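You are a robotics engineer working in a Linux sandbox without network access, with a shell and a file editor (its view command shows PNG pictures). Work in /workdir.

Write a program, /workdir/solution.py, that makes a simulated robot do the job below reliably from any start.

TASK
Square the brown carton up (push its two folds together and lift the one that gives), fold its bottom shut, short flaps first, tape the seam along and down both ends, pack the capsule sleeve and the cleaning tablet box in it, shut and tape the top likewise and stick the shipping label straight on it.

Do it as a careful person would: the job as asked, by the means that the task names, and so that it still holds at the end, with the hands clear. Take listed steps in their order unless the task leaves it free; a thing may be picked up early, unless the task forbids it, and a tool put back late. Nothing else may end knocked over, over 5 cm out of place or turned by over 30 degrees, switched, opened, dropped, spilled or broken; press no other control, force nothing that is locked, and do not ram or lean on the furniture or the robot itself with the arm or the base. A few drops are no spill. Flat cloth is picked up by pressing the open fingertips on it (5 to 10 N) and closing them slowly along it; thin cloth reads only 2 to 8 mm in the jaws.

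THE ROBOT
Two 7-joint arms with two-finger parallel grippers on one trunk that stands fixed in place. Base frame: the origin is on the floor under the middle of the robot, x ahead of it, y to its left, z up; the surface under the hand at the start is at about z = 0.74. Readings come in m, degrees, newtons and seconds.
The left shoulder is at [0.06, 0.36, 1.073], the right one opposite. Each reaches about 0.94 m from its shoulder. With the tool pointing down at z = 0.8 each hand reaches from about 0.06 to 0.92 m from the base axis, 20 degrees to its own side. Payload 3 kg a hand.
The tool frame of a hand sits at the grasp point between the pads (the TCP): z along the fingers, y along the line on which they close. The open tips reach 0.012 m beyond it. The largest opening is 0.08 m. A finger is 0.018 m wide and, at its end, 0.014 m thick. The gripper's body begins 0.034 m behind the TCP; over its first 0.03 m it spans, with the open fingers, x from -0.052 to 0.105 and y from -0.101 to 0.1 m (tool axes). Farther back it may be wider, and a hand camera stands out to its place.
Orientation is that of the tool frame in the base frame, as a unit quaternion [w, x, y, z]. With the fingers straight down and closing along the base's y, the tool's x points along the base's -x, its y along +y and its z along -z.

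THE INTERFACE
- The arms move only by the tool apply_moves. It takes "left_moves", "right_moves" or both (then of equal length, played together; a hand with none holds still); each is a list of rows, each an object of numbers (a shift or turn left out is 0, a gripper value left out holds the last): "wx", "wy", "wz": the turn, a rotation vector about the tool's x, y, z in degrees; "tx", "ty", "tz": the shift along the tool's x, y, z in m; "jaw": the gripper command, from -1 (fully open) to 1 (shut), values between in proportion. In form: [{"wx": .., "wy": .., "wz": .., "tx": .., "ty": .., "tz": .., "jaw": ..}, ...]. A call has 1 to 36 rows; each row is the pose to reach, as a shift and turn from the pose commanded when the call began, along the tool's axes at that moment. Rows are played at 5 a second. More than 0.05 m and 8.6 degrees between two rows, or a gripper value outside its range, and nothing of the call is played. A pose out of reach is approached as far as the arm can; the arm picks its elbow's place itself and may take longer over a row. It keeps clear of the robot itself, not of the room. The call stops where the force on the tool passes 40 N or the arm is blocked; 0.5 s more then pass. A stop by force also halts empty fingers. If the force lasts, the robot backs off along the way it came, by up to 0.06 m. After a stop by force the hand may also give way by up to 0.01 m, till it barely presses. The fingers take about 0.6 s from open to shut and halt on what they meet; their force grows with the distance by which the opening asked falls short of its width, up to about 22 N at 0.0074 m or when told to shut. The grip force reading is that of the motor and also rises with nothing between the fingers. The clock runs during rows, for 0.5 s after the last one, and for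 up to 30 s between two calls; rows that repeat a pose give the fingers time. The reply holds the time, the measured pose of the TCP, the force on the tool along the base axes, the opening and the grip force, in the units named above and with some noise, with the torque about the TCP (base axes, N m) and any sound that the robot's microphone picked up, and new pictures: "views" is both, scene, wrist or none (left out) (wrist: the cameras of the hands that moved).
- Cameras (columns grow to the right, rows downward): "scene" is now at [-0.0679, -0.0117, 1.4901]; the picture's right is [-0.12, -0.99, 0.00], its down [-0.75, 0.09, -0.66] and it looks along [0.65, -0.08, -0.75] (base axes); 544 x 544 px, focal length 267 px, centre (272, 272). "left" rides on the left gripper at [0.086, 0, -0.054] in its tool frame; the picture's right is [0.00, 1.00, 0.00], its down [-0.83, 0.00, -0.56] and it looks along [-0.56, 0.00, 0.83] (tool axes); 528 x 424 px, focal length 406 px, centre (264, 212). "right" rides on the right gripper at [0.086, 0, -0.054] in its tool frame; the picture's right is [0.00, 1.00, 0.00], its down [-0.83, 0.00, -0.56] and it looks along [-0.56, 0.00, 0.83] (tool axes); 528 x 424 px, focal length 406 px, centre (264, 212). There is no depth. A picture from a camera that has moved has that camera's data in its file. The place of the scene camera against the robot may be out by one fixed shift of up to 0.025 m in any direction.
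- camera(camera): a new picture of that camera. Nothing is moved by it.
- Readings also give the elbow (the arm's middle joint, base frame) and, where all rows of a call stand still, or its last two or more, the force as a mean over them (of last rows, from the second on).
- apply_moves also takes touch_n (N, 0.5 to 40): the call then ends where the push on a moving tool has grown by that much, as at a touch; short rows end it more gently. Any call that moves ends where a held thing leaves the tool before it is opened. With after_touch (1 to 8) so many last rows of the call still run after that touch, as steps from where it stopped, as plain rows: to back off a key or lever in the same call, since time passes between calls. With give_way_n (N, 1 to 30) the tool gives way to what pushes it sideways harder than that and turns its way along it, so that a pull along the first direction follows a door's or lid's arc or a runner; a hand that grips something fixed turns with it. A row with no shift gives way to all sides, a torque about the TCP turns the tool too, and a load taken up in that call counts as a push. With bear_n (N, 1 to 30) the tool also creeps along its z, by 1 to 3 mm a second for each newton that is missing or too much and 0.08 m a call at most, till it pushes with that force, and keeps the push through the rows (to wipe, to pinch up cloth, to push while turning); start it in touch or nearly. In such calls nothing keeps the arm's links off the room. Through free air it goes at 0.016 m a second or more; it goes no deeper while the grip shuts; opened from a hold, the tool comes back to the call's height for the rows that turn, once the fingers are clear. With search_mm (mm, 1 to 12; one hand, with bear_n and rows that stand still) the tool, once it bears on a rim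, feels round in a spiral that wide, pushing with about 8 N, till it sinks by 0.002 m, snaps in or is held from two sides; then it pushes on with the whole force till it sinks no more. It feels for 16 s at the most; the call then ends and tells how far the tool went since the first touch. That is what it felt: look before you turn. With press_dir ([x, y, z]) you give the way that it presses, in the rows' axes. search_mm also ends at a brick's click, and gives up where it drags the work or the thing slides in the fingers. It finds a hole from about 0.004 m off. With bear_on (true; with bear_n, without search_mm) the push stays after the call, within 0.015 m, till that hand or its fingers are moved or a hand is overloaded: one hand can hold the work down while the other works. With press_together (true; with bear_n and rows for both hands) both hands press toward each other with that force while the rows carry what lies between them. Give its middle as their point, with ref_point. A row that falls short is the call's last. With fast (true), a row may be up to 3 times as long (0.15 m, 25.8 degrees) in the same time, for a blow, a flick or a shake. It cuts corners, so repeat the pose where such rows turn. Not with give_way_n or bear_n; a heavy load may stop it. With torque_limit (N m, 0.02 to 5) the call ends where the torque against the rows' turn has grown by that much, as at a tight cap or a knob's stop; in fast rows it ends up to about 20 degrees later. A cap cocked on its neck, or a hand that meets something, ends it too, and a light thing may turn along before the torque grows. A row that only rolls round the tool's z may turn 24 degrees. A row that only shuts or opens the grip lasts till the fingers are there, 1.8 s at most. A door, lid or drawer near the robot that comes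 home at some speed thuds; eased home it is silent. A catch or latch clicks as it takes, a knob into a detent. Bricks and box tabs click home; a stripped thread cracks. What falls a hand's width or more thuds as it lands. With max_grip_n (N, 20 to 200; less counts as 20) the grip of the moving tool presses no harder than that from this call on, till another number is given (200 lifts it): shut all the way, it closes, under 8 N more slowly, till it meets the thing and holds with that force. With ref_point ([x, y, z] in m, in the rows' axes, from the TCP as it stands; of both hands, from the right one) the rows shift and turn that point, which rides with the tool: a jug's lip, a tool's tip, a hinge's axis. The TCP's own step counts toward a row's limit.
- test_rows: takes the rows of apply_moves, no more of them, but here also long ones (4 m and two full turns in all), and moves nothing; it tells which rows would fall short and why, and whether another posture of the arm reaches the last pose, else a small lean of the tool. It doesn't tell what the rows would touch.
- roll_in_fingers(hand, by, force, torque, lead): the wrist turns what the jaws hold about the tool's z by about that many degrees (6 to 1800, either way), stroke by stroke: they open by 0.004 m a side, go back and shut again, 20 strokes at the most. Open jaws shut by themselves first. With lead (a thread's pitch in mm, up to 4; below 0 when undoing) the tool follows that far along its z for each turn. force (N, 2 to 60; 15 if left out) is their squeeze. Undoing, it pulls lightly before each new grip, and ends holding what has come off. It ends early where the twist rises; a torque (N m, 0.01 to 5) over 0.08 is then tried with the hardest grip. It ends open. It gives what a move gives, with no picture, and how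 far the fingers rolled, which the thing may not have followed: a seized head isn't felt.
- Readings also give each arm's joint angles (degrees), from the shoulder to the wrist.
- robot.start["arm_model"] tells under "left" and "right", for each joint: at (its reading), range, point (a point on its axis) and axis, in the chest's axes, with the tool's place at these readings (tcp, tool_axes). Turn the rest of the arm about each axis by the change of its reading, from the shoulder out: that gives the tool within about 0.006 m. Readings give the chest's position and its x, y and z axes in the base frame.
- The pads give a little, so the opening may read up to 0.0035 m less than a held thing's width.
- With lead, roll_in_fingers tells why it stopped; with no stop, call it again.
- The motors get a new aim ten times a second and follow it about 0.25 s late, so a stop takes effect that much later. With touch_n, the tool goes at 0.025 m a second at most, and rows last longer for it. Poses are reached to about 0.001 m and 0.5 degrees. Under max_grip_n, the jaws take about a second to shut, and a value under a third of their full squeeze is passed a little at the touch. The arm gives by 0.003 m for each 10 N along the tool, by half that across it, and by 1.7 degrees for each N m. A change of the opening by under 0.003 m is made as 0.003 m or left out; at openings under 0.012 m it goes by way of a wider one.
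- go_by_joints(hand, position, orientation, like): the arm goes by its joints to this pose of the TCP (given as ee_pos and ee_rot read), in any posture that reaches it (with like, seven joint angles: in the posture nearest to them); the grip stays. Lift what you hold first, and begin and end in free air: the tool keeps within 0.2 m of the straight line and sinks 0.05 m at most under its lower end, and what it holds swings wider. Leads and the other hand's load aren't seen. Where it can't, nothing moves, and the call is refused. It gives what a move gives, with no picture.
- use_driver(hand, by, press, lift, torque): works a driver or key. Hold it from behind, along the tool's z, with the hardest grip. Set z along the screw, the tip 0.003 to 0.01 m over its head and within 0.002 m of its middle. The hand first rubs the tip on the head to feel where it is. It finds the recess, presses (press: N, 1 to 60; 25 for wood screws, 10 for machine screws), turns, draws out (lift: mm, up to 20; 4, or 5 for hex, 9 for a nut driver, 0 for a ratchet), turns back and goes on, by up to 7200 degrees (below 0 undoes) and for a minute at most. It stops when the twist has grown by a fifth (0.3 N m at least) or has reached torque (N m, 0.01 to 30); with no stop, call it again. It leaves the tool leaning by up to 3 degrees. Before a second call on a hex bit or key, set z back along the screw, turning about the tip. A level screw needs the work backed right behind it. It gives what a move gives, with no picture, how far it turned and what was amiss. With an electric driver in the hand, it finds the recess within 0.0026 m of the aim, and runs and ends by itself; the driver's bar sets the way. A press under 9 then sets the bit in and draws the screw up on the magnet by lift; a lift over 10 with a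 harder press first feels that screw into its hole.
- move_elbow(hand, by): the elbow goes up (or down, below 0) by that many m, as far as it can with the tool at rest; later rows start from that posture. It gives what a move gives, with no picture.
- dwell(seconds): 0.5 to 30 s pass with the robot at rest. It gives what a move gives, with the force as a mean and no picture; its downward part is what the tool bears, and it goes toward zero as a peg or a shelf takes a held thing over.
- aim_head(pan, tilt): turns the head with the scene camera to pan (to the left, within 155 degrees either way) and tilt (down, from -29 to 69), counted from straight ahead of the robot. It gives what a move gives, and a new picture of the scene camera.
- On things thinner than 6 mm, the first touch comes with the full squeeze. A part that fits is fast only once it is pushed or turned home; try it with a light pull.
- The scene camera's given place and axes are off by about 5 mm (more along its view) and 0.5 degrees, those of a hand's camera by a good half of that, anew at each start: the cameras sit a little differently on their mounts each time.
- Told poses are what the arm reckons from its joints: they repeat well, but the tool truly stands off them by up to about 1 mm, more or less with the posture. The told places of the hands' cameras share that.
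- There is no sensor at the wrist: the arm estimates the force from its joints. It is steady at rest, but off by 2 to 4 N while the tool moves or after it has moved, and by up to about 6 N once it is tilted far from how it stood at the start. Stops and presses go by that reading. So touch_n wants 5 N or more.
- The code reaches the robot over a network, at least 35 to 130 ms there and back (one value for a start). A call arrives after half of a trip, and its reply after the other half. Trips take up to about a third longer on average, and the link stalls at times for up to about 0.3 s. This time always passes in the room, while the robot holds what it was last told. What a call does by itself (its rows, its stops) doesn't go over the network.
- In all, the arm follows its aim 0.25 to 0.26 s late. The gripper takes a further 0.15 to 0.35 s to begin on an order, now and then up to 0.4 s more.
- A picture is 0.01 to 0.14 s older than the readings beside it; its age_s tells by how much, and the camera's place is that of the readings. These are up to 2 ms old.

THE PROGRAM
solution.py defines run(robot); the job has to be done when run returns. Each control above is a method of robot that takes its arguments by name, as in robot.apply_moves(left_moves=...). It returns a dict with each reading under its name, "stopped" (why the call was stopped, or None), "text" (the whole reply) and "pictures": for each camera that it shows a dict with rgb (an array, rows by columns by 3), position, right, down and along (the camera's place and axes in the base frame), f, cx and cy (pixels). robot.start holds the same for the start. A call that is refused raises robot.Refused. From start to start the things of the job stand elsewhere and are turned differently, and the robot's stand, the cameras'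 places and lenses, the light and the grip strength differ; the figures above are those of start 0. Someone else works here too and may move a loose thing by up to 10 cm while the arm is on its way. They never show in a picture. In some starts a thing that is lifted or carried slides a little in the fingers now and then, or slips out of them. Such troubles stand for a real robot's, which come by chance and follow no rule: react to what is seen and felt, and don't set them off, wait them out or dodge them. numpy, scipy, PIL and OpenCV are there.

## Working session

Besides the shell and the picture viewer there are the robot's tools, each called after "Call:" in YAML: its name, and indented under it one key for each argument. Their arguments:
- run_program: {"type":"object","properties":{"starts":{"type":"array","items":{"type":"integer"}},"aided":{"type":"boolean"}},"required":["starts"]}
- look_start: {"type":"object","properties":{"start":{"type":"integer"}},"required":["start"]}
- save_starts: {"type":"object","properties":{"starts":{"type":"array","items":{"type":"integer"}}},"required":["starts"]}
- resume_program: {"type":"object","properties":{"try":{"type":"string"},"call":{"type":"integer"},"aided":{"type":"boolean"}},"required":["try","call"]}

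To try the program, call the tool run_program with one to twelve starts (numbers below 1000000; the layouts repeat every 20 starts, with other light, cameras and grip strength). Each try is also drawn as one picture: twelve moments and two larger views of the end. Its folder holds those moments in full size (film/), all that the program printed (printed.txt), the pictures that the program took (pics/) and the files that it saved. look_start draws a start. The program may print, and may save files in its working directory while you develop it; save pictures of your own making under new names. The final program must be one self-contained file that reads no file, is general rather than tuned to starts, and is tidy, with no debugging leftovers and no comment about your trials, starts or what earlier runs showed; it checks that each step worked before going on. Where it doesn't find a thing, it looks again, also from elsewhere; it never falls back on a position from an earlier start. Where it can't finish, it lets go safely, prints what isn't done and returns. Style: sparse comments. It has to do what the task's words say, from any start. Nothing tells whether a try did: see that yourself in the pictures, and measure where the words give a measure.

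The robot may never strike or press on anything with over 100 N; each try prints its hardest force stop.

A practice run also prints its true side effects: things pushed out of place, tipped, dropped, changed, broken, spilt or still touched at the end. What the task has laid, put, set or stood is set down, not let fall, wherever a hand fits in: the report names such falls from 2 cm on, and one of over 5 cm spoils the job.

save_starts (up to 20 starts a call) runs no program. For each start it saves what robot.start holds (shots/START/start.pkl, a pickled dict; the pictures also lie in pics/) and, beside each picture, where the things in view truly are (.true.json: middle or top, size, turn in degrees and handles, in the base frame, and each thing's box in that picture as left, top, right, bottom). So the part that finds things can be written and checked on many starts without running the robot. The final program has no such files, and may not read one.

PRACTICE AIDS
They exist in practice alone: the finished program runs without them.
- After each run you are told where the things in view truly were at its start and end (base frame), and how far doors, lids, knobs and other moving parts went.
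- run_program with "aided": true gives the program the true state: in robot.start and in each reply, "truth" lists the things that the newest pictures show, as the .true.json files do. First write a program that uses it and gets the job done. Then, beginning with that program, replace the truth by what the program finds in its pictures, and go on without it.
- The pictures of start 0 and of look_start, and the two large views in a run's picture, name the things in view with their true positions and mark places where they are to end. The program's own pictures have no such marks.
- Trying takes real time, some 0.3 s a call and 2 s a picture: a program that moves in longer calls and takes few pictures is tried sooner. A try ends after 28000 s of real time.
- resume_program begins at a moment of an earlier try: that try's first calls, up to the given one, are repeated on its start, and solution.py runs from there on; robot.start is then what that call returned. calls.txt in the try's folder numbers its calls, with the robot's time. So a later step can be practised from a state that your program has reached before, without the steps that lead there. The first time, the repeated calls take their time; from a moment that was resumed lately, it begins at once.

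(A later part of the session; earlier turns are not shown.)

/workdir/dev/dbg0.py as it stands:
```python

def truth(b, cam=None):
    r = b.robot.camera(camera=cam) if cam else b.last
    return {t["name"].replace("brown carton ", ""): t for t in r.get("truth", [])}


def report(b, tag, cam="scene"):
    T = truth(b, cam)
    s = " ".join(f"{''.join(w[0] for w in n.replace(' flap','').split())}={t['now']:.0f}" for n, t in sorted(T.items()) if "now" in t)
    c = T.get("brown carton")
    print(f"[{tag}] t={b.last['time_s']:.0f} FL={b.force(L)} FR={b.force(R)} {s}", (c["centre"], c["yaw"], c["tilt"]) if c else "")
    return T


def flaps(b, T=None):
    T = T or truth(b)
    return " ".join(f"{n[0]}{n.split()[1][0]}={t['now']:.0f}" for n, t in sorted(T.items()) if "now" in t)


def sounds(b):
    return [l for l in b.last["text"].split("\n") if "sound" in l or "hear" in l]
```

View /workdir/pics/m.png

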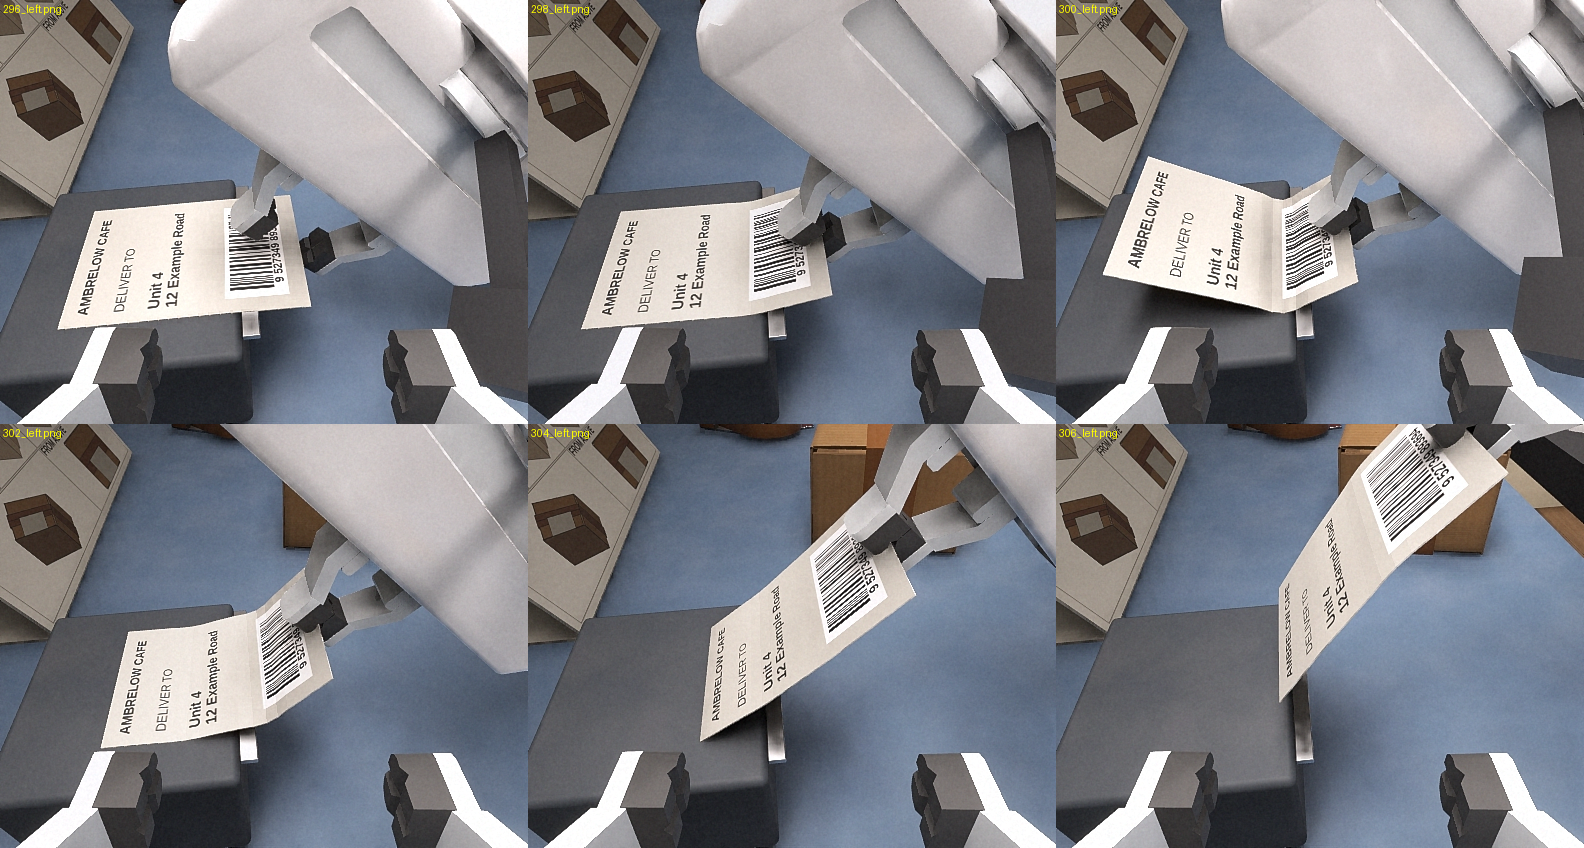

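```bash
cd /workdir; ls dev; cat b.sh; cat dev/lib0.py
```

```text
arm.py
body.py
crop.py
dbg0.py
dbg1.py
e1.py
e2.py
k.py
k10.py
k11.py
k12.py
kin.py
kin2.py
kin3.py
kin4.py
kin5.py
kin6.py
kin7.py
kin8.py
kin9.py
lib0.py
lib1.py
lib2.py
lib3.py
map.py
mont.py
off.py
ops.py
sq_test.py
t1.py
tools.py
#!/bin/bash
/workdir/mk.sh lib0.py arm.py dbg0.py dbg1.py ops.py ${1:-e1.py}
import numpy as np
import cv2
from scipy.spatial.transform import Rotation as Rot, Slerp

np.set_printoptions(precision=4, suppress=True, linewidth=160)
X, Y, Z = np.eye(3)
L, R = "left", "right"


def V(*a):
    return np.array(a, float)


def unit(v):
    v = np.asarray(v, float)
    return v / np.linalg.norm(v)


def rot(axis, deg):
    return Rot.from_rotvec(unit(axis) * np.radians(deg)).as_matrix()


def frame(z, x=None, y=None):
    z = unit(z)
    if x is not None:
        x = unit(x - z * np.dot(x, z))
        y = np.cross(z, x)
    else:
        y = unit(y - z * np.dot(y, z))
        x = np.cross(y, z)
    return np.column_stack([x, y, z])


def down(yaw=0.0):
    return rot(Z, yaw) @ np.diag([-1.0, 1.0, -1.0])


def angle_between(a, b):
    return np.degrees(Rot.from_matrix(a.T @ b).magnitude())


def to_quat(m):
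    x, y, z, w = Rot.from_matrix(m).as_quat()
    return [float(w), float(x), float(y), float(z)]


def from_quat(q):
    return Rot.from_quat([q[1], q[2], q[3], q[0]]).as_matrix()


def jaw_for(gap):
    return float(np.clip(1 - gap / 0.04, -1, 1))


class Bot:
    def __init__(self, robot):
        self.robot = robot
        self.cmd = {}
        self.take(robot.start)
        for h in (L, R):
            self.cmd[h] = (self.pos(h), self.rot(h))

    def take(self, reply):
        self.last = reply
        return reply

    def pos(self, h):
        return np.array(self.last[h + "_ee_pos"], float)

    def rot(self, h):
        return from_quat(self.last[h + "_ee_rot"])

    def force(self, h):
        return np.array(self.last[h + "_contact_force"], float)

    def gap(self, h):
        return float(self.last[h + "_finger_gap"])

    def joints(self, h):
        return np.array(self.last[h + "_joint angles"], float)

    def rows(self, h, poses):
        p0, r0 = self.cmd[h]
        out = []
        for p, r, jaw in poses:
            t = r0.T @ (p - p0)
            w = np.degrees(Rot.from_matrix(r0.T @ r).as_rotvec())
            row = dict(zip(("tx", "ty", "tz", "wx", "wy", "wz"), map(float, (*t, *w))))
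            if jaw is not None:
                row["jaw"] = jaw
            out.append(row)
        return out

    def play(self, paths, **opts):
        n = max(len(v) for v in paths.values())
        paths = {h: list(v) + [v[-1]] * (n - len(v)) for h, v in paths.items()}
        for i in range(0, n, 36):
            args = {h + "_moves": self.rows(h, v[i:i + 36]) for h, v in paths.items()}
            reply = self.take(self.robot.apply_moves(**args, **opts))
            for h, v in paths.items():
                p, r, _ = v[i:i + 36][-1]
                self.cmd[h] = (p, r)
                if reply["stopped"] or np.linalg.norm(self.pos(h) - p) > 0.012 or angle_between(self.rot(h), r) > 5:
                    if not reply["stopped"]:
                        print("SHORT", h, self.pos(h) - p, "%.0f" % angle_between(self.rot(h), r), self.joints(h), reply["text"][:200].split("time")[0])
                    self.cmd[h] = (self.pos(h), self.rot(h))
            if reply["stopped"]:
                print("STOP", reply["stopped"][:90])
                break
        return reply

    def line(self, a, b, step=0.04, turn=8.0, jaw=None, n=1):
        n = max(n, int(np.ceil(np.linalg.norm(b[0] - a[0]) / step)), int(np.ceil(angle_between(a[1], b[1]) / turn)))
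        s = Slerp([0, 1], Rot.from_matrix([a[1], b[1]]))
        return [(a[0] + (b[0] - a[0]) * k / n, s(k / n).as_matrix(), jaw) for k in range(1, n + 1)]

    def route(self, h, *poses, step=0.04, turn=8.0, gap=None):
        at, out = self.cmd[h], []
        for p, r in poses:
            to = (np.array(at[0] if p is None else p, float), at[1] if r is None else r)
            out += self.line(at, to, step, turn, None if gap is None else jaw_for(gap))
            at = to
        return out

    def go(self, h, p=None, r=None, step=0.04, turn=8.0, gap=None, **opts):
        return self.play({h: self.route(h, (p, r), step=step, turn=turn, gap=gap)}, **opts)

    def sync(self, *hands):
        for h in hands:
            self.cmd[h] = (self.pos(h), self.rot(h))

    def glide(self, h, *poses, speed=0.04, gap=None):
        path = self.route(h, *poses, step=speed, gap=gap)
        a, (p, r, jaw) = (path[-2] if len(path) > 1 else self.cmd[h]), path[-1]
        s = Slerp([0, 1], Rot.from_matrix([a[1], r]))
        return path[:-1] + [(a[0] + (p - a[0]) * k, s(k).as_matrix(), jaw) for k in (0.6, 0.9, 1.0)]

    def move(self, h, *poses, speed=0.04, gap=None, **opts):
        self.sync(h)
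        return self.play({h: self.glide(h, *poses, speed=speed, gap=gap)}, **opts)

    def move2(self, left, right, speed=0.04, gaps=(None, None), **opts):
        self.sync(L, R)
        return self.play({L: self.glide(L, *left, speed=speed, gap=gaps[0]), R: self.glide(R, *right, speed=speed, gap=gaps[1])}, **opts)

    def picture(self, cam):
        return self.robot.camera(camera=cam)["pictures"][cam]


CAM_AT = V(0.086, 0, -0.054)
CAM_AXES = np.column_stack([V(0, 1, 0), V(-0.8264, 0, -0.5631), V(-0.5631, 0, 0.8264)])


def view_pose(eye, target, up):
    along = unit(np.asarray(target) - eye)
    c = frame(along, y=-np.asarray(up, float))
    r = c @ CAM_AXES.T
    return eye - r @ CAM_AT, r


def by_joints(b, h, p, r, like):
    b.take(b.robot.go_by_joints(hand=h, position=[float(v) for v in p], orientation=to_quat(r), like=[float(v) for v in like]))
    b.cmd[h] = (np.array(p, float), r)
    if b.last["stopped"]:
        print("STOP", b.last["stopped"][:90])
        b.sync(h)
```

```bash
cd /workdir; cat dev/ops.py; cat dev/e2.py
```

```text
TABLE = 0.74
SIDE = {L: 1, R: -1}
HALF = V(0.0735, 0.1035, 0.0528)
UPSIDE_DOWN, LYING, UPRIGHT = TABLE + 0.121, TABLE + 0.0735, TABLE + 0.053
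GRIP = V(0.05, 0, 0)
ROLLER = V(0.235, -0.033, 0)
HOLD = rot(Y, -17.5) @ down(0)
HOME = {L: (V(0.40, 0.27, 1.10), down(0)), R: (V(0.42, -0.40, 1.10), down(0))}


def ramp(x, a, b):
    return float(np.clip((x - a) / (b - a), 0, 1))


def ease(k):
    return k * k * (3 - 2 * k)


def steps(a, b, size):
    return np.linspace(a, b, int(np.ceil(abs(b - a) / size)) + 1)[1:]


def touch(at, r, toward, gap=0.0, finger=0):
    """Pose whose leading fingertip corner, edge or face, seen along `toward`, lies at `at`."""
    corners = np.array([r @ V(x, side * (gap / 2 + y), 0.012) for x in (-0.009, 0.009) for y in (0, 0.014)
                        for side in (-1, 1) if side * finger >= 0])
    depth = corners @ toward
    weight = np.exp((depth - depth.max()) / 0.0007)
    lead = weight @ corners / weight.sum()
    return at - lead - toward * (depth.max() - lead @ toward), r


def both(b, f, ks, **opts):
    return b.play({h: [(*f(h, k), None) for k in ks] for h in (L, R)}, **opts)


def shifted(pose, by):
    return pose[0] + by, pose[1]


def flap_pose(hinge, inward, theta, r, d=0.04, off=0.0, gap=0.0, finger=0):
    a = np.radians(theta)
    n = np.sin(a) * Z - np.cos(a) * inward
    return touch(hinge + d * (np.cos(a) * Z + np.sin(a) * inward) + (0.00175 + off) * n, r, -n, gap, finger)


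def clamp_pose(h, at, turn, half):
    s = SIDE[h]
    r = turn @ rot(X, s * 28) @ frame(-s * Y, x=Z) @ rot(X, -10 if h == L else 14)
    return touch(at + turn @ (s * half * Y), r, turn @ (-s * Y))


def flip_pose(h, c0, yaw0, c1, yaw1, off, rho, k, lift=0.0, half=HALF[1] - 0.002, up=0.0):
    K, a = rot(Z, yaw0 + (yaw1 - yaw0) * k), np.radians(90 * k)
    c = c0 + (c1 - c0) * k
    c[2] = TABLE + (c0[2] - TABLE) * np.cos(a) + (c1[2] - TABLE) * np.sin(a) + lift
    return clamp_pose(h, c + K @ rot(Y, 90 * k) @ off + up * Z, K @ rot(Y, rho + 90 * k), half)


def flip(b, c0, yaw0, c1, yaw1, off, rho=-30, above=0.08):
    def pose(h, k, *a, **kw):
        return flip_pose(h, c0, yaw0, c1, yaw1, off, rho, k, *a, **kw)
    for h in (L, R):
        enter(b, h, [pose(h, 0, half=0.15, up=above), pose(h, 0, half=0.12), pose(h, 0.25, 0.015), pose(h, 0.5, 0.015), pose(h, 1)], gap=0)
    b.move2([pose(L, 0, half=0.122)], [pose(R, 0, half=0.122)], gaps=(0, 0))
    f = {h: b.force(h) for h in (L, R)}
    def st(tag):
        print(tag, (b.force(L) - f[L]).round(), (b.force(R) - f[R]).round(), carton_truth(b))
    both(b, lambda h, x: pose(h, 0, half=x), [0.116, 0.111, 0.107, 0.105, 0.1035, 0.1015, 0.1015])
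    st("squeezed")
    both(b, lambda h, u: pose(h, 0, u), [0.002, 0.006, 0.011, 0.015])
    both(b, lambda h, k: pose(h, ease(k), 0.015), steps(0, 1, 1 / 24))
    st("turned")
    both(b, lambda h, u: pose(h, 1, u), [0.011, 0.007, 0.004, 0.002, 0.0005, 0])
    st("down")
    both(b, lambda h, x: pose(h, 1, half=x), [0.104, 0.107, 0.115, 0.125])
    both(b, lambda h, u: pose(h, 1, half=0.125 + u / 3, up=u), [0.03, 0.06, 0.09, 0.12])


def short_flaps(b, c, yaw, limit):
    K = rot(Z, yaw)
    def pose(h, a, off=0):
        s = SIDE[h]
        r = K @ rot(X, -s * np.interp(a, (0, 90, 135), (35, 25, 20))) @ down(0)
        return flap_pose(c + K @ V(-0.008, s * 0.102, 0.0465), K @ (-s * Y), a, r, 0.038, off, 0.08, -s)
    for h in (L, R):
        enter(b, h, [shifted(pose(h, 0, 0.03), 0.08 * Z), pose(h, 0), pose(h, 90), pose(h, 135)], gap=0.08)
    b.move2([pose(L, 0, 0.015)], [pose(R, 0, 0.015)], gaps=(0.08, 0.08))
    both(b, lambda h, o: pose(h, 0, o), [0.01, 0.005, 0.002, 0])
    f = {h: b.force(h) for h in (L, R)}
    both(b, pose, steps(0, limit, 5))
    print("short", (b.force(L) - f[L]).round(), (b.force(R) - f[R]).round(), flaps(b))
    b.take(b.robot.dwell(seconds=25))
    both(b, pose, steps(limit, 65, 5))
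    b.move2(*([shifted(b.cmd[h], K @ V(0, SIDE[h] * 0.05, 0.13))] for h in (L, R)))


def long_pose(h, c, K, a, off=0):
    s = -SIDE[h]
    lean = np.interp(a, (-25, 10), (0, 30))
    r = K @ rot(Y, s * lean) @ down(90 + 90 * s)
    hinge, inward = c + K @ V(s * 0.072, 0, 0.051), K @ (-s * X)
    if a < -lean:
        edge = hinge + 0.071 * (np.cos(np.radians(a)) * Z + np.sin(np.radians(a)) * inward)
        return edge + r @ V(0.0105 + off, 0, 0.001), r
    return flap_pose(hinge, inward, a, r, np.interp(a, (40, 70), (0.058, 0.042)), off, 0.06)


def long_flaps(b, c, yaw, start=0):
    K = rot(Z, yaw)
    def pose(h, a, off=0):
        return long_pose(h, c, K, a, off)
    for h in (R, L):
        enter(b, h, [shifted(pose(h, start, 0.03), 0.08 * Z), pose(h, start), pose(h, 10), pose(h, 90)], gap=0.06)
    b.move2([pose(L, start, 0.015)], [pose(R, start, 0.015)], gaps=(0.06, 0.06))
    both(b, lambda h, o: pose(h, start, o), [0.01, 0.005, 0.002, 0])
    f = {h: b.force(h) for h in (L, R)}
    for a1 in (-45, -25, 0, 8, 16, 24, 35, 60, 92):
        if a1 <= start:
            continue
        both(b, pose, steps(start, a1, 2.4 if a1 < 40 else 4))
        start = a1
        T = truth(b)
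        print("long", a1, (K.T @ (b.force(L) - f[L])).round(), (K.T @ (b.force(R) - f[R])).round(), " ".join(w for w in flaps(b).split() if w[1] == "t"), (T.get("left top flap") or {}).get("pivot"))
        if b.last["stopped"]:
            raise SystemExit
    b.take(b.robot.dwell(seconds=20))
    both(b, pose, steps(92, 30, 5))
    b.move2(*([shifted(b.cmd[h], K @ V(-SIDE[h] * 0.03, 0, 0.1))] for h in (L, R)))


def gun_hand(at, t, phi):
    a = np.radians(phi)
    x, y = np.cos(a) * t + np.sin(a) * Z, np.sin(a) * t - np.cos(a) * Z
    g = np.column_stack([x, y, np.cross(x, y)])
    return at + g @ (GRIP - ROLLER), g @ HOLD


def gun_truth(b, T=None):
    t = (T or truth(b)).get("red tape gun")
    if not t:
        return None
    g = b.rot(R) @ HOLD.T
    h, c = (g.T @ (np.array(v) - b.pos(R)) for v in (t["handles"][0], t["centre"]))
    d = c - h
    return "sag %.1f yaw %.1f handle %s" % (np.degrees(np.arctan2(-d[2], d[0])), np.degrees(np.arctan2(d[1], d[0])) - 10.3, (h * 1000).round())


def pick_gun(b, at, yaw):
    p, r = at + rot(Z, yaw) @ GRIP, rot(Z, yaw) @ HOLD
    enter(b, R, [(p + V(0.05, 0, 0.2), r), (p + 0.05 * Z, r), (p, r)], gap=0.05)
    b.move(R, (p + 0.05 * Z, r), gap=0.05)
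    b.move(R, (p, r), speed=0.02)
    b.play({R: [(p, r, 1.0)] * 6})
    print("grip", b.gap(R), b.joints(R), gun_truth(b))
    b.move(R, (p + 0.03 * Z, r), (p + V(0.05, 0, 0.24), r))


def put_gun(b, at, yaw):
    p, r = at + rot(Z, yaw) @ GRIP, rot(Z, yaw) @ HOLD
    b.move(R, (p + V(0.05, 0, 0.24), r), (p + 0.03 * Z, r))
    b.move(R, (p, r), speed=0.01)
    b.play({R: [(p, r, jaw_for(0.05))] * 5})
    b.move(R, (p + 0.05 * Z, r), (p + V(0.05, 0, 0.24), r))


def hold_pose(top, K, along, up=0):
    return touch(top + K @ V(0, along, up), K @ rot(Z, -45) @ rot(Y, -28) @ down(0), -Z, 0.06)


def hold_flaps(b, c, yaw):
    K, top = rot(Z, yaw), c + HALF[2] * Z
    b.move(L, shifted(b.cmd[L], 0.03 * Z), gap=0.08)
    by_joints(b, L, *hold_pose(top, K, -0.065, 0.12), [52, 15, 3, 131, 5, 0, -8])
    b.move(L, hold_pose(top, K, -0.065, 0.055), gap=0.08)
    f = b.force(L)
    for up, gap in ((0.035, 0.08), (0.02, 0.08), (0.008, 0.06), (-0.004, 0.06)):
        b.go(L, *hold_pose(top, K, -0.065, up), step=0.004, gap=gap)
        print("hold", (K.T @ (b.force(L) - f)).round(), flaps(b), [t["pivot"] for n, t in truth(b).items() if n.startswith("left top")])


def tape(b, c, yaw):
    K, top = rot(Z, yaw), c + HALF[2] * Z
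    t = -K @ Y
    A, B = top - HALF[1] * t, top + HALF[1] * t
    def gun(at, phi=-85):
        return (*gun_hand(at, t, phi), None)
    def st(tag):
        T = truth(b)
        g = b.rot(R) @ HOLD.T
        roller = b.pos(R) + g @ (ROLLER - GRIP) - top
        print(tag, (K.T @ (b.force(R) - f0)).round(), "%.2f" % ((np.array(b.last["right_ft_torque"]) - m0) @ K @ X), (K.T @ roller * 1000).round(), flaps(b)[:6], (gun_truth(b) or "")[:17], [s[-5:] for s in sounds(b)])
    r = K @ rot(Y, 48) @ HOLD
    b.move(R, (top + K @ V(0.125, -0.28, 0.2), r), (top + K @ V(0.125, 0.17, 0.2), r), gun(A - 0.045 * t + 0.03 * Z)[:2], gun(A - 0.035 * t - 0.05 * Z)[:2])
    b.move(R, gun(A - 0.022 * t - 0.05 * Z)[:2], speed=0.005)
    f0, m0 = b.force(R), np.array(b.last["right_ft_torque"])
    o = 0.001
    b.go(R, *gun(A - o * t - 0.05 * Z)[:2], step=0.002)
    st(o)
    b.play({R: [gun(A - o * t + z * Z) for z in steps(-0.05, 0, 0.005)]})
    st("up")
    b.play({R: [gun(A - np.interp(z, (0, 0.014), (o, 0.003)) * t + z * Z) for z in steps(0, 0.014, 0.003)]})
    b.play({R: [gun(A + s * t + np.interp(s, (0.010, 0.02), (0.014, 0.0095)) * Z) for s in steps(-0.003, 0.035, 0.003)]})
    st("on top")
    if "snap" in b.last["text"] or abs((b.force(R) - f0) @ t) > 6:
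        raise SystemExit
    b.go(L, *hold_pose(top, K, -0.065, 0.02), step=0.005)
    b.move(L, shifted(hold_pose(top, K, -0.05, 0.04), K @ V(-0.11, 0, 0)))
    b.play({R: [gun(A + s * t + 0.0095 * Z, np.interp(s, (0.04, 0.19), (-85, -141))) for s in steps(0.035, 0.2, 0.006)]})
    st("top")
    b.move(L, hold_pose(top, K, 0.04, 0.04), hold_pose(top, K, 0.04, 0.008))
    b.go(L, *hold_pose(top, K, 0.04, -0.003), step=0.004)
    b.play({R: [gun(B + 0.0095 * np.cos(a) * Z + 0.0095 * np.sin(a) * t, -141) for a in np.radians(steps(-15, 75, 15))]})
    st("edge")
    b.play({R: [gun(B + np.interp(z, (-0.012, 0), (0.004, 0.009)) * t + z * Z, -141) for z in steps(0, -0.052, 0.005)]})
    st("down")
    b.go(R, *gun(B + 0.13 * t - 0.052 * Z, -141)[:2], step=0.008)
    st("away")
    b.move(R, gun(B + 0.13 * t + 0.05 * Z, -110)[:2])
    b.move(L, hold_pose(top, K, 0.04, 0.05), HOME[L])


def square_poses(fold, yaw, a, push=0.0, press=0.003):
    """Both hands when the end walls have risen by a degrees; fold is the left fold, on the table."""
    K, s = rot(Z, yaw), np.radians(a)
    shift = -0.06 * ramp(a, 30, 75)
    tilt = 7 + 23 * ramp(a, 30, 70)
    r = K @ rot(X, -tilt) @ down(-90)
    guard = max(0, 0.012 - 0.08 / np.tan(np.radians(np.clip(a, 1, 105)))) + 0.1 * ramp(a, 105, 130)
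    up = 0.001 + 0.018 * np.sin(np.radians(tilt)) + 0.003 * ramp(a, 15, 30) + 0.12 * ramp(a, 105, 130)
    left = fold + K @ V(0, shift + guard, up) - r @ V(-0.009, 0, 0.012), r
    tilt = 10 - 5 * ramp(a, 55, 85) - 5 * ramp(a, 100, 120)
    r = K @ rot(X, tilt) @ down(0)
    along = -0.2 - 0.14 * np.cos(s) + shift + push + (0.002 - push) * ramp(a, 5, 30)
    up = 0.0031 + 0.14 * np.sin(s) + (0.004 - 0.046 * np.sin(np.radians(tilt)) - press) * ramp(a, 70, 95)
    return {L: left, R: (fold + K @ V(0, along, up) - r @ V(0, -0.023, 0.012), r)}


def square(b, fold, yaw):
    K = rot(Z, yaw)
    def state(tag):
        T = truth(b)
        print(tag, "%.1f" % (180 - (T.get("back wall") or {}).get("now", 0)), (b.force(L) - f[L]).round(), (b.force(R) - f[R]).round(), (T.get("front bottom flap") or {}).get("pivot"))
    start = square_poses(fold, yaw, 2)
    out = {h: shifted(start[h], K @ V(0, SIDE[h] * 0.012, 0)) for h in (L, R)}
    for h, gap in ((L, 0), (R, 0.046)):
        enter(b, h, [shifted(out[h], 0.1 * Z), out[h]] + [square_poses(fold, yaw, a)[h] for a in (45, 90)], gap=gap)
    b.move2([shifted(out[L], 0.012 * Z)], [shifted(out[R], 0.012 * Z)], gaps=(0, 0.046))
    b.move2([out[L]], [out[R]], speed=0.005)
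    f = {h: b.force(h) for h in (L, R)}
    b.go(L, *start[L], step=0.004)
    for push in steps(-0.003, 0.03, 0.003):
        b.go(R, *square_poses(fold, yaw, 2, push)[R], step=0.004)
        if (b.force(R) - f[R]) @ K @ Y < -18:
            break
    state(push)
    last = 2
    for a in (20, 45, 70, 82, 92, 105, 120, 131):
        both(b, lambda h, k: square_poses(fold, yaw, k, push)[h], steps(last, a, 4))
        last = a
        state(a)
    b.take(b.robot.dwell(seconds=25))
    b.play({R: [(*square_poses(fold, yaw, a, push, 0.001)[R], None) for a in steps(131, 92, 4)]})
    state("back")
    b.go(R, b.cmd[R][0] + K @ V(0, -0.012, 0.008), step=0.002)
    b.move(R, shifted(b.cmd[R], K @ V(0, -0.03, 0.1)))
    state("free")


def spread_flaps(b, c, yaw, limit=115):
    K = rot(Z, yaw)
    def pose(h, a, off=0):
        s = -SIDE[h]
        r = K @ rot(Y, s * np.interp(a, (30, 90), (30, 18))) @ down(90 + 90 * s)
        off += 0.013 * np.tan(np.radians(max(0, 30 - a)))
        return flap_pose(c + K @ V(s * 0.072, 0, 0.051), K @ (s * X), a, r, np.interp(a, (30, 70), (0.058, 0.05)), off, 0.06)
    for h in (R, L):
        enter(b, h, [shifted(pose(h, 0, 0.008), 0.06 * Z), pose(h, 0), pose(h, 60), pose(h, limit)], gap=0.06)
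    b.move2([pose(L, 0, 0.008)], [pose(R, 0, 0.008)], gaps=(0.06, 0.06))
    f = {h: b.force(h) for h in (L, R)}
    both(b, lambda h, o: pose(h, 0, o), [0.005, 0.002, 0])
    for a0, a1 in ((0, 30), (30, 60), (60, 90), (90, limit)):
        both(b, pose, steps(a0, a1, 4))
        print("spread", a1, (K.T @ (b.force(L) - f[L])).round(), (K.T @ (b.force(R) - f[R])).round(), flaps(b))
    b.take(b.robot.dwell(seconds=3))
    both(b, pose, steps(limit, 45, 5))
    b.move2(*([shifted(b.cmd[h], 0.1 * Z)] for h in (L, R)))


def grasp_pose(at, yaw, size, lean=28):
    """Near one end, leaning back from the rest of it, which lies toward yaw."""
    K = rot(Z, yaw)
    return V(*at[:2], TABLE + size[2] - 0.004) - K @ X * (size[0] / 2 - 0.016), K @ rot(Y, -lean) @ down(180)


def pack_pose(c, yaw, side, end, z):
    K = rot(Z, yaw)
    return V(*c[:2], z) + K @ V(side * 0.023, -end * 0.035, 0), K @ rot(Y, -side * 6) @ down(-90 * end)


def pack(b, h, at, heading, size, c, yaw, side, end):
    p, r = grasp_pose(at, heading, size)
    enter(b, h, [(p + 0.2 * Z, r), (p, r), (p + 0.24 * Z, r), pack_pose(c, yaw, side, end, 1.02), pack_pose(c, yaw, side, end, 0.83)], gap=0.08)
    b.move(h, (p + 0.04 * Z, r), gap=0.075)
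    b.move(h, (p, r), speed=0.02)
    b.play({h: [(p, r, jaw_for(size[1] + 0.004))] * 2 + [(p, r, jaw_for(size[1] - 0.005))] * 4})
    print("grip", b.gap(h), b.last[h + "_finger_force"])
    b.move(h, (p + 0.02 * Z, r), (V(*p[:2], 1.0), r), pack_pose(c, yaw, side, end, 1.03), pack_pose(c, yaw, side, end, 0.87))
    b.picture(h)
    def st(tag):
        T = truth(b)
        print(tag, b.pos(h)[2], (b.force(h) - f).round(), flaps(b)[6:30], [(t["centre"], t["tilt"]) for n, t in T.items() if "sleeve" in n or "tablet" in n], sounds(b))
    f = b.force(h)
    for z in (0.845, 0.835, 0.83, 0.825, 0.82, 0.815):
        b.go(h, *pack_pose(c, yaw, side, end, z), step=0.005)
        st(z)
        if (b.force(h) - f)[2] > 8:
            break
    b.play({h: [(*b.cmd[h], jaw_for(size[1] + 0.006))] * 5})
    st("open")
    b.move(h, shifted(b.cmd[h], 0.03 * Z), shifted(b.cmd[h], 0.16 * Z), speed=0.02)
    b.picture(h)


def pinch_pose(at, heading, pitch, side=1):
    """Fingers pitched down along heading, one above the other; at is where their tips meet."""
    K = rot(Z, heading)
    r = frame(K @ rot(Y, pitch) @ X, x=side * K @ Y)
    return at - 0.012 * r[:, 2], r


def take_label(b, end, heading, pitch=45):
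    K = rot(Z, heading)
    hinge = end + 0.038 * K @ X
    def pose(lift):
        return pinch_pose(hinge - 0.025 * K @ rot(Y, lift) @ X, heading, pitch)
    p, r = pose(0)
    enter(b, R, [(p - 0.04 * r[:, 2] + 0.08 * Z, r), (p, r)], gap=0.032)
    b.move(R, (p - 0.04 * r[:, 2], r), gap=0.032)
    b.move(R, (p, r), speed=0.01)
    f = b.force(R)
    b.play({R: [(*pose(a), jaw_for(np.interp(a, (0, pitch), (0.032, 0.016)))) for a in steps(0, pitch, 7)] + [(*pose(pitch), 1.0)] * 5})
    print("pinch", b.gap(R), (b.force(R) - f).round(), label_truth(b))
    p = b.cmd[R][0]
    b.move(R, (p + K @ V(-0.015, 0, 0.03), r), (p + K @ V(-0.03, 0, 0.14), r), speed=0.012)
    print("lifted", b.gap(R), label_truth(b))


def label_truth(b):
    return [(t["centre"], t["yaw"], t["tilt"]) for n, t in truth(b).items() if "shipping" in n], sounds(b)

def run(robot):
    b = Bot(robot)
    top, yaw = V(0.4245, -0.104, 0.8455), -13.4
    K = rot(Z, yaw)
    take_label(b, V(0.538, 0.21, 0.815), 0)
    mid = top + K @ V(-0.028, 0, 0)
    far = mid + 0.057 * K @ Y
    def pose(back, up):
        return pinch_pose(far + K @ V(0, -back, up), yaw + 90, 45)
    b.move(R, (V(0.47, 0.0, 1.02), rot(Z, 40) @ b.cmd[R][1]), pose(0.06, 0.12))
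    p = view_pose(top + K @ V(-0.13, 0.2, 0.16), mid + 0.02 * Z, Z)
    enter(b, L, [p])
    f = b.force(R)
    def st(tag):
        b.picture(L)
        print(tag, b.gap(R), (b.force(R) - f).round(), label_truth(b))
    for back, up in ((0.058, 0.085), (0.06, 0.075), (0.075, 0.055), (0.087, 0.035), (0.093, 0.02)):
        b.go(R, *pose(back, up), step=0.004)
        st(up)
    b.play({R: [(*b.cmd[R], jaw_for(0.012))] * 5})
    st("open")
    b.go(R, b.cmd[R][0] - 0.02 * b.cmd[R][1][:, 2], step=0.003)
    st("back")
    b.go(R, b.cmd[R][0] - 0.03 * b.cmd[R][1][:, 2], step=0.006)
    st("back")
    print(mid)
```

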